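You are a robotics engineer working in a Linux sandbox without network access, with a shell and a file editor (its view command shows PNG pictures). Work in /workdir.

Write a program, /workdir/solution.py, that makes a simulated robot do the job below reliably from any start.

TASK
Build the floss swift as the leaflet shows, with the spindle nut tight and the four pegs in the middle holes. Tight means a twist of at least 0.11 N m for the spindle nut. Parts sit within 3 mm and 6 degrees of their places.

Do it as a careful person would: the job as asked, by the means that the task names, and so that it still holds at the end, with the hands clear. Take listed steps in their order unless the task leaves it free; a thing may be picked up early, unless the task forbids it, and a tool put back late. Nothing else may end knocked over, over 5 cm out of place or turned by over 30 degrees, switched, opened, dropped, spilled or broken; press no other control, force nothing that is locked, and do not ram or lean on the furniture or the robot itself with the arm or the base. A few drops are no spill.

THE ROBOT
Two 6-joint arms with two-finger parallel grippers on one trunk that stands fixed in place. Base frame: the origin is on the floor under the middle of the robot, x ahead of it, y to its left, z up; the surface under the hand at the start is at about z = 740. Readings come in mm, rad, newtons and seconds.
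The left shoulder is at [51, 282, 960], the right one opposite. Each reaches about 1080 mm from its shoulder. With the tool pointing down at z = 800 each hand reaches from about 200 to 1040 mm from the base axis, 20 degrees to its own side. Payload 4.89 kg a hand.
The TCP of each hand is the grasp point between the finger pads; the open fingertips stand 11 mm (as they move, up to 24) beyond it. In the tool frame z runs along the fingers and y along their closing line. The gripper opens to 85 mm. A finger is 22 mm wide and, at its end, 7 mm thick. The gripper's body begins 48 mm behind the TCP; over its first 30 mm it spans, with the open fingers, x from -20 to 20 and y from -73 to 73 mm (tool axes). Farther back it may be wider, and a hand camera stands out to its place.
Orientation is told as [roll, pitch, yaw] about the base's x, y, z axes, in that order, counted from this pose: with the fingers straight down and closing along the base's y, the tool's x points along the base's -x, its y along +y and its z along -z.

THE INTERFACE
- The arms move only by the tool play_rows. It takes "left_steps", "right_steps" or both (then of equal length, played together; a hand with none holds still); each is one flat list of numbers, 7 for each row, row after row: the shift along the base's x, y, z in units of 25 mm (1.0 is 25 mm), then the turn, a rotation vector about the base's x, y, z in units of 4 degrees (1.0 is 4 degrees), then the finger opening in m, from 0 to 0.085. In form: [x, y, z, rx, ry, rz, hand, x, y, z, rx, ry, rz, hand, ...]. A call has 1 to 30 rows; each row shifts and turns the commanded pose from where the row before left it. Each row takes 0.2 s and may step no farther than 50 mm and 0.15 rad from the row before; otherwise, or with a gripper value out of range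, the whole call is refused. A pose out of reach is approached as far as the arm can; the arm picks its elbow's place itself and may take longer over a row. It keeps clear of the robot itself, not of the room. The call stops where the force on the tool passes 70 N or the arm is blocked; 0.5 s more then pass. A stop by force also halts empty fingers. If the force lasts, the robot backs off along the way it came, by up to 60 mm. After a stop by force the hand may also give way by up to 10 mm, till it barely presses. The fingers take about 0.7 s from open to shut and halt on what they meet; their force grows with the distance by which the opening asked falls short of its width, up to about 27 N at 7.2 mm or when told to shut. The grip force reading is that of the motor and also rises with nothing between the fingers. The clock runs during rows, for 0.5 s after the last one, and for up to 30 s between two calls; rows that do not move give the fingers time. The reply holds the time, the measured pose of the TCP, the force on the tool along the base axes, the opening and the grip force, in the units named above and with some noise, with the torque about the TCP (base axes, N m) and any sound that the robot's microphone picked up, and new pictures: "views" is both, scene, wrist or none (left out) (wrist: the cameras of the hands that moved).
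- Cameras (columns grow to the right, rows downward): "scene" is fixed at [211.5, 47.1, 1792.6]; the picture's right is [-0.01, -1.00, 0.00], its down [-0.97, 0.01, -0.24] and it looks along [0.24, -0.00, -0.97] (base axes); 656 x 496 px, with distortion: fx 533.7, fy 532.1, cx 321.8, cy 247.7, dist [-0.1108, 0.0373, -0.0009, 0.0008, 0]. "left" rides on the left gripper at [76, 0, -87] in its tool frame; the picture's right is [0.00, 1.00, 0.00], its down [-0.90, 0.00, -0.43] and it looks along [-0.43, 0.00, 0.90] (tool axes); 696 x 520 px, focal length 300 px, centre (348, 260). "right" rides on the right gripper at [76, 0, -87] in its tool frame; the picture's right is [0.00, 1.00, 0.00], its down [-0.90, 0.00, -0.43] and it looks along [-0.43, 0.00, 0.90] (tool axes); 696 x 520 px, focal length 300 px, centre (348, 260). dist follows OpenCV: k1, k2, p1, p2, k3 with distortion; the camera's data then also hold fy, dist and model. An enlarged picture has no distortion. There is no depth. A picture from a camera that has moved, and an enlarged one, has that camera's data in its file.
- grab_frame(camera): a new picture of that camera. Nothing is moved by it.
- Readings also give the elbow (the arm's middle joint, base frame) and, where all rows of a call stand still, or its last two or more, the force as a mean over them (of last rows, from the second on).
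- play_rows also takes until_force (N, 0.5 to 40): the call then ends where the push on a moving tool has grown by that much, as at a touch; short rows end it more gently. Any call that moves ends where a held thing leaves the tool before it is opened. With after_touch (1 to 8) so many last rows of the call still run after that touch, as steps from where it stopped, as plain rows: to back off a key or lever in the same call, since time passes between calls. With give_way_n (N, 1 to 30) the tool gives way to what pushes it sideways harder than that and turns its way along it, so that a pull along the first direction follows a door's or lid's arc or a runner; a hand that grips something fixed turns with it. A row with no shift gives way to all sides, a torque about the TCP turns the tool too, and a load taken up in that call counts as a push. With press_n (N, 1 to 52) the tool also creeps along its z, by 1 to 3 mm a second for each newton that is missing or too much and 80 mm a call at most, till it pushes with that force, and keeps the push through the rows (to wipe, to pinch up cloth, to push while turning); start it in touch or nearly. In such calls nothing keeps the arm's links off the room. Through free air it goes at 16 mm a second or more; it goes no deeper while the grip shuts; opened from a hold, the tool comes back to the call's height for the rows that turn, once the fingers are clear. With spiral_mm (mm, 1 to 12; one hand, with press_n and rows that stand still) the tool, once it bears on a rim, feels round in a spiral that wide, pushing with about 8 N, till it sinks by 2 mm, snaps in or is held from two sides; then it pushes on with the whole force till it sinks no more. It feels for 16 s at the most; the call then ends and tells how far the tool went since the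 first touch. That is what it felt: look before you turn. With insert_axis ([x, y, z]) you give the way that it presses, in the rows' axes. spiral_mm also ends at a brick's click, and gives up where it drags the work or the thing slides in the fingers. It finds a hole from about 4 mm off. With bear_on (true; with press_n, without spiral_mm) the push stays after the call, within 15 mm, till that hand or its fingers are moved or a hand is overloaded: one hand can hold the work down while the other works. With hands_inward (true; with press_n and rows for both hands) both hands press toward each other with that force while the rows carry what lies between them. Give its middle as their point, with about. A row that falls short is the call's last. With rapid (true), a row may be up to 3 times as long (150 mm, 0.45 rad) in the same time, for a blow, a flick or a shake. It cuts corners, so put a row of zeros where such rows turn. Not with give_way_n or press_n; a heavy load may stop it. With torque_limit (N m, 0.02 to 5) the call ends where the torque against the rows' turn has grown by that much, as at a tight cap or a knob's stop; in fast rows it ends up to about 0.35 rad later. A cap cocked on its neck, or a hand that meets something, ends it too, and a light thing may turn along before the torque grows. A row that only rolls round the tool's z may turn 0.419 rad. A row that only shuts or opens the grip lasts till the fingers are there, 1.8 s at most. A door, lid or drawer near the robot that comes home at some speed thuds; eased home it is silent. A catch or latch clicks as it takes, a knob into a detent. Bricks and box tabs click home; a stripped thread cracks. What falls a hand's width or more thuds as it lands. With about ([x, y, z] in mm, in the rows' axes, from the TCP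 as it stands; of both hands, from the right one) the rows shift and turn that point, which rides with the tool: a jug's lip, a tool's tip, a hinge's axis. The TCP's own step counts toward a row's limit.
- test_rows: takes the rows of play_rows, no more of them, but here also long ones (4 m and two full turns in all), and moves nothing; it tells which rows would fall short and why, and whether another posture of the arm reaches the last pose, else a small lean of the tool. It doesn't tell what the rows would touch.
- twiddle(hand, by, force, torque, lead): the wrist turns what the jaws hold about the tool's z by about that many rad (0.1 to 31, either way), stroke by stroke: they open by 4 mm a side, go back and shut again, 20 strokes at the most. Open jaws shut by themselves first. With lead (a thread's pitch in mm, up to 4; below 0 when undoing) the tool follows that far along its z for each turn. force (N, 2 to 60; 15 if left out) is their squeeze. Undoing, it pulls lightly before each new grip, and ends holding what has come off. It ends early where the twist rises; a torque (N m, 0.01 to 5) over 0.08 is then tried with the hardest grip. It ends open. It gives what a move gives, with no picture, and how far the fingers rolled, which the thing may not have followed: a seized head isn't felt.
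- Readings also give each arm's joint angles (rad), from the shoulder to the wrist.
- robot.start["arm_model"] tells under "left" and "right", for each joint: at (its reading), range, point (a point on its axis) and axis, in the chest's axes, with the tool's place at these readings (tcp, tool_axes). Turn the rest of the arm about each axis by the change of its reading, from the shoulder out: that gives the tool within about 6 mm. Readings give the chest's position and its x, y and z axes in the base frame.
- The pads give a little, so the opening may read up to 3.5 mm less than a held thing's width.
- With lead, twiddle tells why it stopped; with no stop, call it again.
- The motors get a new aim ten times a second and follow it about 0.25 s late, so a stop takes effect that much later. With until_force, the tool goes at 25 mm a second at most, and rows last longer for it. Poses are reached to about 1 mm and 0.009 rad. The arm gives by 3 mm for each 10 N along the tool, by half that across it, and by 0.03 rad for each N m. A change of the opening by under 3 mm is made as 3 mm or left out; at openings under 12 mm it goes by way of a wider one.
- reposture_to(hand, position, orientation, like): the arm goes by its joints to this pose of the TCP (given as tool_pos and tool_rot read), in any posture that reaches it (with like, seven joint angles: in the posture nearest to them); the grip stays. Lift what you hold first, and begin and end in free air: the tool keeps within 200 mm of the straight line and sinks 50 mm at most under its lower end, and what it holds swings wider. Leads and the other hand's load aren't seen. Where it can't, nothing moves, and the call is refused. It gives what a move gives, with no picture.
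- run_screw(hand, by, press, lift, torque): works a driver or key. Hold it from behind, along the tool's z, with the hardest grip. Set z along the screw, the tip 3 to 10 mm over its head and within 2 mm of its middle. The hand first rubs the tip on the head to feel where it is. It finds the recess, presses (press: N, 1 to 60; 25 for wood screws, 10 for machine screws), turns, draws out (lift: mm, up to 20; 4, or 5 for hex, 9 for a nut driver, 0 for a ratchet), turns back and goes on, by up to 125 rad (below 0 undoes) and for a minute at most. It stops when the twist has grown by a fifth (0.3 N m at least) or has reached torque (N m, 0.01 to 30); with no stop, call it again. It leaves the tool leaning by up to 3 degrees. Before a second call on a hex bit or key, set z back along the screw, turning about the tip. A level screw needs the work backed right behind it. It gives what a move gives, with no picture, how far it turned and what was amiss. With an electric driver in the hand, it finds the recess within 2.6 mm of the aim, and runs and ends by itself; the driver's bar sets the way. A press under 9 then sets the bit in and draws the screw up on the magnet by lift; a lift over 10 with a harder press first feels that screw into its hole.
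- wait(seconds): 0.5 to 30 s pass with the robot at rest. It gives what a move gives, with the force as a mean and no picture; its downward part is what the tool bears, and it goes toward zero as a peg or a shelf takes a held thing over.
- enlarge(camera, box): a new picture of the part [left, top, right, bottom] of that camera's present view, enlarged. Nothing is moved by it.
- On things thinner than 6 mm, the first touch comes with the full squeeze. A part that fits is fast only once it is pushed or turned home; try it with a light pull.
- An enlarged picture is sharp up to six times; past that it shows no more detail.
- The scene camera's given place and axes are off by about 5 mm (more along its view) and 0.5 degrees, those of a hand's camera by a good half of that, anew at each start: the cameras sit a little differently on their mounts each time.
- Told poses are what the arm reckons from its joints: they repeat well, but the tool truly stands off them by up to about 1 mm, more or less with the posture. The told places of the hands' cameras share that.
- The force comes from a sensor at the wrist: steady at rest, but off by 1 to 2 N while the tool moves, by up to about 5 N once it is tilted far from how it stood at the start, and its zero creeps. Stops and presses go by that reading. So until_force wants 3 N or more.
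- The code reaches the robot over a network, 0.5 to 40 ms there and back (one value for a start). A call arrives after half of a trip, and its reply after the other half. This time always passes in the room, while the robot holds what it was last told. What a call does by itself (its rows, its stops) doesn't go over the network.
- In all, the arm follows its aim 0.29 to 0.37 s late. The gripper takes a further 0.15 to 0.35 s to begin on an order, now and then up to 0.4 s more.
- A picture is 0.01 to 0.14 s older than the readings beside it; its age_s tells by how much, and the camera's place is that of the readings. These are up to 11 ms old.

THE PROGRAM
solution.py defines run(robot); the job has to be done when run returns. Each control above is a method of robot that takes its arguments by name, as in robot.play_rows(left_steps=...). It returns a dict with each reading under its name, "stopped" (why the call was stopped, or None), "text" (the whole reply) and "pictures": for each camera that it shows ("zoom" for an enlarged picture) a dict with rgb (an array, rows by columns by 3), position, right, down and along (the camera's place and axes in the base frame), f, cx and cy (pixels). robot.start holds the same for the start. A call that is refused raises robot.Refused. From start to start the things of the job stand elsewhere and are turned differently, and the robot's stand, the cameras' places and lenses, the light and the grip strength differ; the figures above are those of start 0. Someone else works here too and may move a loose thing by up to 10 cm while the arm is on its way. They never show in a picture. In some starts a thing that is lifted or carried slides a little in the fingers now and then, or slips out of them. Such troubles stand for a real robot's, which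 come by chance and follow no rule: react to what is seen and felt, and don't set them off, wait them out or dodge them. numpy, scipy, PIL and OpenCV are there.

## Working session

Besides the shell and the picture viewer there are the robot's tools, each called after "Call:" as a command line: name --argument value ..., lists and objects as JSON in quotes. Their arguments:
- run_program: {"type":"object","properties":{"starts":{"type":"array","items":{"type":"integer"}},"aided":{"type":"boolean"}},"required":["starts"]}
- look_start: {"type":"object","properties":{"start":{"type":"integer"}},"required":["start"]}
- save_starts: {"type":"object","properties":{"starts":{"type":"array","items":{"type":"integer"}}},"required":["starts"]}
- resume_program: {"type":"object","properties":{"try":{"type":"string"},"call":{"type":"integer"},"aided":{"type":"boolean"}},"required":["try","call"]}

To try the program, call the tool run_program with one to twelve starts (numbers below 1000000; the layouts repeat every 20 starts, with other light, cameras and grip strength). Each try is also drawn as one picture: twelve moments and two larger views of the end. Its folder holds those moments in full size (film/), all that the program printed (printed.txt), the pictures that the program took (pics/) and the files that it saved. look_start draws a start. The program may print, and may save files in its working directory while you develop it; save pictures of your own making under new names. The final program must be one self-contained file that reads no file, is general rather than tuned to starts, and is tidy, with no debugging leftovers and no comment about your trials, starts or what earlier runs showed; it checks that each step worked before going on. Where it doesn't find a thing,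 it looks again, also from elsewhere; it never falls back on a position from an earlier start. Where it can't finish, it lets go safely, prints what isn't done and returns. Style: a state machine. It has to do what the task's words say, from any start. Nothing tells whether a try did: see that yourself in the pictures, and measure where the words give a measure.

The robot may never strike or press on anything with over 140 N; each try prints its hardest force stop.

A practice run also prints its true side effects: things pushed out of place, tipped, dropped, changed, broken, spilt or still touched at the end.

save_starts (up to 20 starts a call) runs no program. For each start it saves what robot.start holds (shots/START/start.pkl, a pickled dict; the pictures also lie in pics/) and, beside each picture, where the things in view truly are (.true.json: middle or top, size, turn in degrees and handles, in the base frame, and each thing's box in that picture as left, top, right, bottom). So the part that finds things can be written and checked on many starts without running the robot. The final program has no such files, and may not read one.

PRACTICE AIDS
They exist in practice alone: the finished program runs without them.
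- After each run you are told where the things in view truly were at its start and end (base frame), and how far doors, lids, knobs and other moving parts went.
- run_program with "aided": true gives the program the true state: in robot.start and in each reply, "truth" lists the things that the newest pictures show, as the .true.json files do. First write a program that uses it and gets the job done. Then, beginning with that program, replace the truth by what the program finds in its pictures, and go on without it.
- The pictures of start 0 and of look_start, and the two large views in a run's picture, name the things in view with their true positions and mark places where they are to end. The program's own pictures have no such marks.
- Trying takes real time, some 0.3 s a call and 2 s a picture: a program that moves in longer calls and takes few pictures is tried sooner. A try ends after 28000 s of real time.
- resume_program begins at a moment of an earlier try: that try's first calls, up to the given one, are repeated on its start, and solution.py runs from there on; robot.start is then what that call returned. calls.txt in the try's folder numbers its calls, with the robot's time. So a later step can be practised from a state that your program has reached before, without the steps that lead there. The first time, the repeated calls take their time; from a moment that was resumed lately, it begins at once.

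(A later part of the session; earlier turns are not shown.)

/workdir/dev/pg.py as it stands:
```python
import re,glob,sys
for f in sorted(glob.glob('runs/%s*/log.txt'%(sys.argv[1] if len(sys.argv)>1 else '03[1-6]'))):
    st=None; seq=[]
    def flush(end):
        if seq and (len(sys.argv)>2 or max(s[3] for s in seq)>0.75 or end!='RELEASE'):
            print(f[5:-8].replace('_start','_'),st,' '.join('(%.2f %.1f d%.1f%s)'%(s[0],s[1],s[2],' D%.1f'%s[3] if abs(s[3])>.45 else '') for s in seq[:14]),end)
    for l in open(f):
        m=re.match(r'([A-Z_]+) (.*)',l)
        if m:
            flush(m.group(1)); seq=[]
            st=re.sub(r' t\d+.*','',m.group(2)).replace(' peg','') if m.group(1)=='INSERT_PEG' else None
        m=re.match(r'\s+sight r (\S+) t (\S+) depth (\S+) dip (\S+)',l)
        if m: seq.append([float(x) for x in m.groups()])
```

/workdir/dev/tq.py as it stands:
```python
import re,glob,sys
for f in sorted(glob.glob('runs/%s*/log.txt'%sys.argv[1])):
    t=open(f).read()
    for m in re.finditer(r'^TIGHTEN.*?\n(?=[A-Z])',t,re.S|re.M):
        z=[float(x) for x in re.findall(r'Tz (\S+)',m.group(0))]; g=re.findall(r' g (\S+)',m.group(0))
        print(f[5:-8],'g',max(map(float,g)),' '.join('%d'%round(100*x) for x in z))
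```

```bash
cd /workdir && cat dev/mk.sh && dev/mk.sh clean && wc -l solution.py && awk 'length>120' solution.py | head; diff -r src dev/src_054 && echo same; grep -n -i -E "debug|trial|start [0-9]|earlier run|truth|open\(|imwrite|pickle|hook" solution.py | head -20; python -m pyflakes solution.py 2>&1 | head
```

```text
#!/bin/bash
cd /workdir; cat src/[a-z]_*.py > solution.py; if [ "$1" != clean ]; then cat dev/hook.py >> solution.py; [ -n "$1" ] && cat dev/$1 >> solution.py; fi; python -c "import solution" && wc -l solution.py
1805 solution.py
1805 solution.py
same
python3.13: No module named pyflakes
```

```bash
cd /workdir && python dev/tq.py 054 2>&1 | tail -40; python dev/pg.py 054 2>&1 | tail -30
```

```text
054_start310 g 41.5 4 3 3 4 4 5 7 7 7 5 6 7 10 12 15 20 21 24 24 26 16
054_start311 g 45.7 -1 -1 -1 -1 -2 3 2 4 2 1 2 2 5 10 13 15 18 20 6
054_start312 g 31.2 1 0 1 1 3 4 4 2 3 3 3 5 8 11 14 17 19 18 10 5 20 20 20 21 0
054_start313 g 31.4 -3 -1 -3 -1 -1 0 3 2 0 4 3 8 10 9 6 7 12 16 19 18 21 1
054_start314 g 38.4 -1 -1 0 2 2 2 3 2 3 2 2 5 8 11 13 16 18 19 24 5
054_start315 g 44.3 3 2 2 2 1 5 4 6 5 5 5 6 10 13 16 20 15 20 18 22 22 6
054_start316 g 33.0 1 3 2 4 3 4 3 4 5 4 4 5 10 13 14 16 20 22 24 9
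054_start317 g 24.6 -2 -2 0 1 0 -1 -1 3 0 0 0 0 5 9 11 11 16 14 14 10 14 15 19 16 13 -2 -2 -2 -3 -2 -1 13 7 12 15 18 15 13 10 16 0
054_start318 g 28.3 0 -1 1 0 1 3 2 2 0 3 3 1 4 9 12 15 17 19 21 22 6
054_start319 g 33.3 -1 2 2 2 2 2 4 3 3 3 2 5 8 11 15 16 15 17 21 20 24 2
```

Call:
run_program --starts '[2000,2001,2002,2003,2004,2005,2006,2007,2008,2009]'

```text
start 2000: the program ran to its end; ended at 538 s after 474 calls; force stops 0; side effects: none; picture: runs/055_start2000/film.png
truly, at the start (base frame, mm): cross foot middle [495.0, 295.0, 758.0], turned 0.0 degrees; wooden hub middle [538.0, -267.0, 764.0], turned -32.0 degrees; nylon washer middle [490.0, -175.0, 760.0], turned -90.0 degrees; nylon washer middle [570.0, -175.0, 760.0], turned -90.0 degrees; swift arm middle [503.0, 365.0, 757.0], turned 0.0 degrees; swift arm middle [503.0, 430.0, 757.0], turned 0.0 degrees; swift peg middle [405.0, -95.0, 790.0], turned -90.0 degrees; swift peg middle [465.0, -95.0, 790.0], turned -90.0 degrees; swift peg middle [525.0, -95.0, 790.0], turned -90.0 degrees; swift peg middle [585.0, -95.0, 790.0], turned -90.0 degrees; spindle nut middle [391.0, -141.0, 756.0], turned -129.0 degrees; swift leaflet middle [819.0, 166.0, 873.0], turned -85.0 degrees; spindle foot middle [500.0, 100.0, 791.0], turned -90.0 degrees; floss swift board middle [495.0, 100.0, 752.0], turned -90.0 degrees
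truly, at the end (base frame, mm): cross foot middle [500.0, 100.0, 758.0], turned 1.0 degrees; wooden hub middle [500.0, 100.0, 782.0], turned -31.0 degrees; nylon washer middle [500.0, 100.0, 820.0], turned -88.0 degrees; swift arm middle [500.0, 100.0, 810.0], turned 91.0 degrees; swift arm middle [500.0, 100.0, 810.0], turned 0.0 degrees; swift peg middle [402.0, 100.0, 843.0], turned -180.0 degrees; swift peg middle [499.0, 199.0, 843.0], turned -89.0 degrees; swift peg middle [501.0, 3.0, 843.0], turned -89.0 degrees; swift peg middle [598.0, 101.0, 843.0], turned -180.0 degrees; spindle nut middle [500.0, 100.0, 831.0], turned -174.0 degrees; folded teal t-shirt middle [540.0, -625.0, 771.0], turned -89.0 degrees; folded teal t-shirt middle [550.0, -621.0, 750.0], turned -91.0 degrees
The floss swift is built.

start 2001: the program ran to its end; ended at 515 s after 452 calls; force stops 0; side effects: none; picture: runs/055_start2001/film.png
truly, at the start (base frame, mm): cross foot middle [495.0, 245.0, 758.0], turned 0.0 degrees; wooden hub middle [466.0, -316.0, 764.0], turned -83.0 degrees; nylon washer middle [490.0, -225.0, 760.0], turned -90.0 degrees; nylon washer middle [570.0, -225.0, 760.0], turned -90.0 degrees; swift arm middle [503.0, 315.0, 757.0], turned 0.0 degrees; swift arm middle [503.0, 380.0, 757.0], turned 0.0 degrees; swift peg middle [405.0, -145.0, 790.0], turned -90.0 degrees; swift peg middle [465.0, -145.0, 790.0], turned -90.0 degrees; swift peg middle [525.0, -145.0, 790.0], turned -90.0 degrees; swift peg middle [585.0, -145.0, 790.0], turned -90.0 degrees; spindle nut middle [391.0, -345.0, 747.0], turned 63.0 degrees; spindle foot middle [500.0, 50.0, 791.0], turned -90.0 degrees; floss swift board middle [495.0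, 50.0, 752.0], turned -90.0 degrees; swift leaflet middle [815.0, 101.0, 873.0], turned -76.0 degrees
truly, at the end (base frame, mm): cross foot middle [502.0, 50.0, 758.0], turned -1.0 degrees; wooden hub middle [503.0, 50.0, 782.0], turned -83.0 degrees; nylon washer middle [502.0, 50.0, 820.0], turned -92.0 degrees; swift arm middle [503.0, 50.0, 810.0], turned 90.0 degrees; swift arm middle [503.0, 50.0, 810.0], turned 0.0 degrees; swift peg middle [405.0, 50.0, 843.0], turned -3.0 degrees; swift peg middle [503.0, 148.0, 843.0], turned -91.0 degrees; swift peg middle [502.0, -49.0, 843.0], turned -90.0 degrees; swift peg middle [600.0, 50.0, 843.0], turned -180.0 degrees; spindle nut middle [503.0, 49.0, 831.0], turned -12.0 degrees; folded teal t-shirt middle [540.0, -675.0, 771.0], turned -89.0 degrees; folded teal t-shirt middle [550.0, -671.0, 750.0], turned -91.0 degrees
The floss swift is built.

start 2002: the program ran to its end; ended at 561 s after 471 calls; force stops 0; side effects: none; picture: runs/055_start2002/film.png
truly, at the start (base frame, mm): cross foot middle [395.0, 295.0, 758.0], turned 0.0 degrees; wooden hub middle [425.0, -232.0, 764.0], turned -17.0 degrees; nylon washer middle [390.0, -175.0, 760.0], turned -90.0 degrees; nylon washer middle [470.0, -175.0, 760.0], turned -90.0 degrees; swift arm middle [403.0, 365.0, 757.0], turned 0.0 degrees; swift arm middle [403.0, 430.0, 757.0], turned 0.0 degrees; swift peg middle [305.0, -95.0, 790.0], turned -90.0 degrees; swift peg middle [365.0, -95.0, 790.0], turned -90.0 degrees; swift peg middle [425.0, -95.0, 790.0], turned -90.0 degrees; swift peg middle [485.0, -95.0, 790.0], turned -90.0 degrees; spindle nut middle [333.0, -177.0, 756.0], turned 54.0 degrees; swift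 leaflet middle [734.0, 79.0, 873.0], turned -81.0 degrees; spindle foot middle [400.0, 100.0, 791.0], turned -90.0 degrees; floss swift board middle [395.0, 100.0, 752.0], turned -90.0 degrees
truly, at the end (base frame, mm): cross foot middle [400.0, 100.0, 758.0], turned 0.0 degrees; wooden hub middle [400.0, 100.0, 782.0], turned -16.0 degrees; nylon washer middle [400.0, 100.0, 820.0], turned -89.0 degrees; swift arm middle [400.0, 100.0, 810.0], turned 91.0 degrees; swift arm middle [399.0, 100.0, 810.0], turned 1.0 degrees; swift peg middle [301.0, 98.0, 843.0], turned -173.0 degrees; swift peg middle [398.0, 198.0, 843.0], turned -89.0 degrees; swift peg middle [498.0, 101.0, 843.0], turned -179.0 degrees; swift peg middle [401.0, 2.0, 843.0], turned -89.0 degrees; spindle nut middle [400.0, 100.0, 831.0], turned 53.0 degrees; folded teal t-shirt middle [440.0, -625.0, 771.0], turned -89.0 degrees; folded teal t-shirt middle [450.0, -621.0, 750.0], turned -91.0 degrees
The floss swift is built.

start 2003: the program ran to its end; ended at 557 s after 460 calls; force stops 0; side effects: none; picture: runs/055_start2003/film.png
truly, at the start (base frame, mm): cross foot middle [545.0, 195.0, 758.0], turned 0.0 degrees; wooden hub middle [488.0, -389.0, 759.0], turned 83.0 degrees; nylon washer middle [540.0, -275.0, 760.0], turned -90.0 degrees; nylon washer middle [620.0, -275.0, 760.0], turned -90.0 degrees; swift arm middle [553.0, 265.0, 757.0], turned 0.0 degrees; swift arm middle [553.0, 330.0, 757.0], turned 0.0 degrees; swift peg middle [455.0, -195.0, 790.0], turned -90.0 degrees; swift peg middle [515.0, -195.0, 790.0], turned -90.0 degrees; swift peg middle [575.0, -195.0, 790.0], turned -90.0 degrees; swift peg middle [635.0, -195.0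, 790.0], turned -90.0 degrees; spindle nut middle [395.0, -254.0, 756.0], turned 48.0 degrees; spindle foot middle [550.0, 0.0, 791.0], turned -90.0 degrees; floss swift board middle [545.0, 0.0, 752.0], turned -90.0 degrees; swift leaflet middle [873.0, -25.0, 873.0], turned -106.0 degrees; folded teal t-shirt middle [590.0, -724.0, 771.0], turned -89.0 degrees; folded teal t-shirt middle [600.0, -720.0, 750.0], turned -91.0 degrees
truly, at the end (base frame, mm): cross foot middle [551.0, 0.0, 758.0], turned 0.0 degrees; wooden hub middle [551.0, 0.0, 782.0], turned 169.0 degrees; nylon washer middle [551.0, 0.0, 820.0], turned -89.0 degrees; swift arm middle [551.0, 0.0, 810.0], turned -90.0 degrees; swift arm middle [551.0, 1.0, 810.0], turned 0.0 degrees; swift peg middle [453.0, 0.0, 843.0], turned -180.0 degrees; swift peg middle [551.0, 99.0, 843.0], turned -87.0 degrees; swift peg middle [649.0, 1.0, 843.0], turned 179.0 degrees; swift peg middle [551.0, -98.0, 843.0], turned -90.0 degrees; spindle nut middle [551.0, 0.0, 831.0], turned 52.0 degrees; folded teal t-shirt middle [590.0, -724.0, 771.0], turned -89.0 degrees; folded teal t-shirt middle [600.0, -720.0, 750.0], turned -91.0 degrees
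The floss swift is built.

start 2004: the program ran to its end; ended at 563 s after 474 calls; force stops 0; side effects: none; picture: runs/055_start2004/film.png
truly, at the start (base frame, mm): cross foot middle [545.0, 195.0, 758.0], turned 0.0 degrees; wooden hub middle [477.0, -387.0, 760.0], turned 73.0 degrees; nylon washer middle [540.0, -275.0, 760.0], turned -90.0 degrees; nylon washer middle [620.0, -275.0, 760.0], turned -90.0 degrees; swift arm middle [553.0, 265.0, 757.0], turned 0.0 degrees; swift arm middle [553.0, 330.0, 757.0], turned 0.0 degrees; swift peg middle [455.0, -195.0, 790.0], turned -90.0 degrees; swift peg middle [515.0, -195.0, 790.0], turned -90.0 degrees; swift peg middle [575.0, -195.0, 790.0], turned -90.0 degrees; swift peg middle [635.0, -195.0, 790.0], turned -90.0 degrees; spindle nut middle [397.0, -278.0, 756.0], turned 171.0 degrees; spindle foot middle [550.0, 0.0, 791.0], turned -90.0 degrees; floss swift board middle [545.0, 0.0, 752.0], turned -90.0 degrees; swift leaflet middle [856.0, -80.0, 873.0], turned -101.0 degrees
truly, at the end (base frame, mm): cross foot middle [552.0, 0.0, 758.0], turned 0.0 degrees; wooden hub middle [553.0, 0.0, 782.0], turned -1.0 degrees; nylon washer middle [552.0, 0.0, 820.0], turned -90.0 degrees; swift arm middle [553.0, 0.0, 810.0], turned 91.0 degrees; swift arm middle [553.0, 0.0, 810.0], turned 1.0 degrees; swift peg middle [454.0, -1.0, 843.0], turned -178.0 degrees; swift peg middle [551.0, 98.0, 843.0], turned -89.0 degrees; swift peg middle [554.0, -97.0, 843.0], turned -89.0 degrees; swift peg middle [651.0, 2.0, 843.0], turned -179.0 degrees; spindle nut middle [552.0, 0.0, 831.0], turned 172.0 degrees; folded teal t-shirt middle [590.0, -724.0, 771.0], turned -89.0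 degrees; folded teal t-shirt middle [600.0, -720.0, 750.0], turned -91.0 degrees
The floss swift is built.

start 2005: the program ran to its end; ended at 534 s after 420 calls; force stops 0; side effects: none; picture: runs/055_start2005/film.png
truly, at the start (base frame, mm): cross foot middle [595.0, 295.0, 758.0], turned 0.0 degrees; wooden hub middle [465.0, -155.0, 764.0], turned -143.0 degrees; nylon washer middle [590.0, -175.0, 760.0], turned -90.0 degrees; nylon washer middle [670.0, -175.0, 760.0], turned -90.0 degrees; swift arm middle [603.0, 365.0, 757.0], turned 0.0 degrees; swift arm middle [603.0, 430.0, 757.0], turned 0.0 degrees; swift peg middle [505.0, -95.0, 790.0], turned -90.0 degrees; swift peg middle [565.0, -95.0, 790.0], turned -90.0 degrees; swift peg middle [625.0, -95.0, 790.0], turned -90.0 degrees; swift peg middle [685.0, -95.0, 790.0], turned -90.0 degrees; spindle nut middle [455.0, -277.0, 751.0], turned 6.0 degrees; spindle foot middle [600.0, 100.0, 791.0], turned -90.0 degrees; floss swift board middle [595.0, 100.0, 752.0], turned -90.0 degrees
truly, at the end (base frame, mm): cross foot middle [600.0, 100.0, 758.0], turned -1.0 degrees; wooden hub middle [600.0, 100.0, 782.0], turned -143.0 degrees; nylon washer middle [600.0, 100.0, 820.0], turned -89.0 degrees; swift arm middle [600.0, 100.0, 810.0], turned 90.0 degrees; swift arm middle [601.0, 100.0, 810.0], turned 0.0 degrees; swift peg middle [503.0, 100.0, 843.0], turned 0.0 degrees; swift peg middle [601.0, 199.0, 843.0], turned -90.0 degrees; swift peg middle [600.0, 2.0, 843.0], turned -90.0 degrees; swift peg middle [699.0, 100.0, 843.0], turned 12.0 degrees; spindle nut middle [600.0, 100.0, 831.0], turned 98.0 degrees; folded teal t-shirt middle [640.0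, -625.0, 771.0], turned -89.0 degrees; folded teal t-shirt middle [650.0, -621.0, 750.0], turned -91.0 degrees
The floss swift is built.

start 2006: the program ran to its end; ended at 650 s after 562 calls; force stops 0; side effects: none; picture: runs/055_start2006/film.png
truly, at the start (base frame, mm): cross foot middle [545.0, 145.0, 758.0], turned 0.0 degrees; wooden hub middle [501.0, -386.0, 764.0], turned -48.0 degrees; nylon washer middle [540.0, -325.0, 760.0], turned -90.0 degrees; nylon washer middle [620.0, -325.0, 760.0], turned -90.0 degrees; swift arm middle [553.0, 215.0, 757.0], turned 0.0 degrees; swift arm middle [553.0, 280.0, 757.0], turned 0.0 degrees; swift peg middle [455.0, -245.0, 790.0], turned -90.0 degrees; swift peg middle [515.0, -245.0, 790.0], turned -90.0 degrees; swift peg middle [575.0, -245.0, 790.0], turned -90.0 degrees; swift peg middle [635.0, -245.0, 790.0], turned -90.0 degrees; spindle nut middle [414.0, -441.0, 747.0], turned 166.0 degrees; spindle foot middle [550.0, -50.0, 791.0], turned -90.0 degrees; floss swift board middle [545.0, -50.0, 752.0], turned -90.0 degrees; swift leaflet middle [881.0, -63.0, 873.0], turned -96.0 degrees
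truly, at the end (base frame, mm): cross foot middle [551.0, -50.0, 758.0], turned 0.0 degrees; wooden hub middle [550.0, -50.0, 782.0], turned -44.0 degrees; nylon washer middle [550.0, -49.0, 820.0], turned -86.0 degrees; swift arm middle [550.0, -50.0, 810.0], turned 91.0 degrees; swift arm middle [550.0, -50.0, 810.0], turned 2.0 degrees; swift peg middle [452.0, -52.0, 843.0], turned -179.0 degrees; swift peg middle [548.0, 48.0, 843.0], turned -89.0 degrees; swift peg middle [648.0, -47.0, 843.0], turned -175.0 degrees; swift peg middle [553.0, -148.0, 843.0], turned 18.0 degrees; spindle nut middle [551.0, -50.0, 831.0], turned 96.0 degrees; folded teal t-shirt middle [590.0, -774.0, 771.0], turned -89.0 degrees; folded teal t-shirt middle [600.0, -770.0, 750.0], turned -91.0 degrees
second peg: stopped in row 7 (right hand): the held thing left the tool; the commanded pose is now the measured one
fourth peg: the peg sat badly in the fingers and was put down
The floss swift is built.

start 2007: the program ran to its end; ended at 549 s after 475 calls; force stops 0; side effects: none; picture: runs/055_start2007/film.png
truly, at the start (base frame, mm): cross foot middle [595.0, 145.0, 758.0], turned 0.0 degrees; wooden hub middle [761.0, -342.0, 761.0], turned -101.0 degrees; nylon washer middle [590.0, -325.0, 760.0], turned -90.0 degrees; nylon washer middle [670.0, -325.0, 760.0], turned -90.0 degrees; swift arm middle [603.0, 215.0, 757.0], turned 0.0 degrees; swift arm middle [603.0, 280.0, 757.0], turned 0.0 degrees; swift peg middle [505.0, -245.0, 790.0], turned -90.0 degrees; swift peg middle [565.0, -245.0, 790.0], turned -90.0 degrees; swift peg middle [625.0, -245.0, 790.0], turned -90.0 degrees; swift peg middle [685.0, -245.0, 790.0], turned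 -90.0 degrees; spindle nut middle [520.0, -400.0, 756.0], turned 81.0 degrees; spindle foot middle [600.0, -50.0, 791.0], turned -90.0 degrees; floss swift board middle [595.0, -50.0, 752.0], turned -90.0 degrees; swift leaflet middle [907.0, 15.0, 873.0], turned -80.0 degrees
truly, at the end (base frame, mm): cross foot middle [601.0, -49.0, 758.0], turned 0.0 degrees; wooden hub middle [601.0, -50.0, 782.0], turned -102.0 degrees; nylon washer middle [601.0, -50.0, 820.0], turned -90.0 degrees; swift arm middle [601.0, -50.0, 810.0], turned -90.0 degrees; swift arm middle [601.0, -50.0, 810.0], turned 0.0 degrees; swift peg middle [503.0, -50.0, 843.0], turned 0.0 degrees; swift peg middle [601.0, 48.0, 843.0], turned -90.0 degrees; swift peg middle [601.0, -148.0, 843.0], turned -90.0 degrees; swift peg middle [699.0, -50.0, 843.0], turned 0.0 degrees; spindle nut middle [601.0, -49.0, 831.0], turned 82.0 degrees; folded teal t-shirt middle [640.0, -775.0, 771.0], turned -89.0 degrees; folded teal t-shirt middle [650.0, -771.0, 750.0], turned -91.0 degrees
The floss swift is built.

start 2008: the program ran to its end; ended at 590 s after 478 calls; force stops 0; side effects: none; picture: runs/055_start2008/film.png
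truly, at the start (base frame, mm): cross foot middle [545.0, 245.0, 758.0], turned 0.0 degrees; wooden hub middle [556.0, -309.0, 764.0], turned -90.0 degrees; nylon washer middle [540.0, -225.0, 760.0], turned -90.0 degrees; nylon washer middle [620.0, -225.0, 760.0], turned -90.0 degrees; swift arm middle [553.0, 315.0, 757.0], turned 0.0 degrees; swift arm middle [553.0, 380.0, 757.0], turned 0.0 degrees; swift peg middle [455.0, -145.0, 790.0], turned -90.0 degrees; swift peg middle [515.0, -145.0, 790.0], turned -90.0 degrees; swift peg middle [575.0, -145.0, 790.0], turned -90.0 degrees; swift peg middle [635.0, -145.0, 790.0], turned -90.0 degrees; spindle nut middle [452.0, -328.0, 751.0], turned -46.0 degrees; spindle foot middle [550.0, 50.0, 791.0], turned -90.0 degrees; swift leaflet middle [866.0, 179.0, 873.0], turned -102.0 degrees; floss swift board middle [545.0, 50.0, 752.0], turned -90.0 degrees; folded teal t-shirt middle [590.0, -674.0, 771.0], turned -89.0 degrees; folded teal t-shirt middle [600.0, -670.0, 750.0], turned -91.0 degrees
truly, at the end (base frame, mm): cross foot middle [551.0, 51.0, 758.0], turned 0.0 degrees; wooden hub middle [551.0, 51.0, 782.0], turned -92.0 degrees; nylon washer middle [551.0, 51.0, 820.0], turned -106.0 degrees; swift arm middle [551.0, 51.0, 810.0], turned -90.0 degrees; swift arm middle [551.0, 51.0, 810.0], turned 0.0 degrees; swift peg middle [453.0, 52.0, 843.0], turned 10.0 degrees; swift peg middle [552.0, 149.0, 843.0], turned -89.0 degrees; swift peg middle [551.0, -47.0, 843.0], turned -89.0 degrees; swift peg middle [649.0, 50.0, 843.0], turned 0.0 degrees; spindle nut middle [551.0, 51.0, 831.0], turned 31.0 degrees; folded teal t-shirt middle [590.0, -674.0, 771.0], turned -89.0 degrees; folded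 teal t-shirt middle [600.0, -670.0, 750.0], turned -91.0 degrees
upper arm: stopped in row 4 (left hand): the held thing left the tool; the commanded pose is now the measured one
The floss swift is built.

start 2009: the program ran to its end; ended at 540 s after 438 calls; force stops 0; side effects: none; picture: runs/055_start2009/film.png
truly, at the start (base frame, mm): cross foot middle [445.0, 245.0, 758.0], turned 0.0 degrees; wooden hub middle [594.0, -231.0, 764.0], turned -92.0 degrees; nylon washer middle [440.0, -225.0, 760.0], turned -90.0 degrees; nylon washer middle [520.0, -225.0, 760.0], turned -90.0 degrees; swift arm middle [453.0, 315.0, 757.0], turned 0.0 degrees; swift arm middle [453.0, 380.0, 757.0], turned 0.0 degrees; swift peg middle [355.0, -145.0, 790.0], turned -90.0 degrees; swift peg middle [415.0, -145.0, 790.0], turned -90.0 degrees; swift peg middle [475.0, -145.0, 790.0], turned -90.0 degrees; swift peg middle [535.0, -145.0, 790.0], turned -90.0 degrees; spindle nut middle [373.0, -296.0, 756.0], turned 141.0 degrees; swift leaflet middle [765.0, 89.0, 873.0], turned -98.0 degrees; spindle foot middle [450.0, 50.0, 791.0], turned -90.0 degrees; floss swift board middle [445.0, 50.0, 752.0], turned -90.0 degrees; teal t-shirt middle [865.0, -506.0, 768.0], its own corners (two of the hem, then the upper outer ends) [[802.0, -488.0, 742.0], [831.0, -575.0, 742.0], [861.0, -602.0, 741.0], [821.0, -424.0, 741.0]], the middle of its top edge [965.0, -527.0, 742.0], 20% lying open
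truly, at the end (base frame, mm): cross foot middle [451.0, 50.0, 758.0], turned -1.0 degrees; wooden hub middle [451.0, 50.0, 782.0], turned -94.0 degrees; nylon washer middle [451.0, 50.0, 820.0], turned -87.0 degrees; swift arm middle [451.0, 50.0, 810.0], turned -91.0 degrees; swift arm middle [451.0, 50.0, 810.0], turned -1.0 degrees; swift peg middle [353.0, 52.0, 843.0], turned -1.0 degrees; swift peg middle [453.0, 148.0, 843.0], turned -92.0 degrees; swift peg middle [449.0, -48.0, 843.0], turned -90.0 degrees; swift peg middle [549.0, 48.0, 843.0], turned 0.0 degrees; spindle nut middle [451.0, 50.0, 831.0], turned 139.0 degrees; folded teal t-shirt middle [490.0, -675.0, 771.0], turned -89.0 degrees; folded teal t-shirt middle [500.0, -671.0, 750.0], turned -91.0 degrees
The floss swift is built.
```

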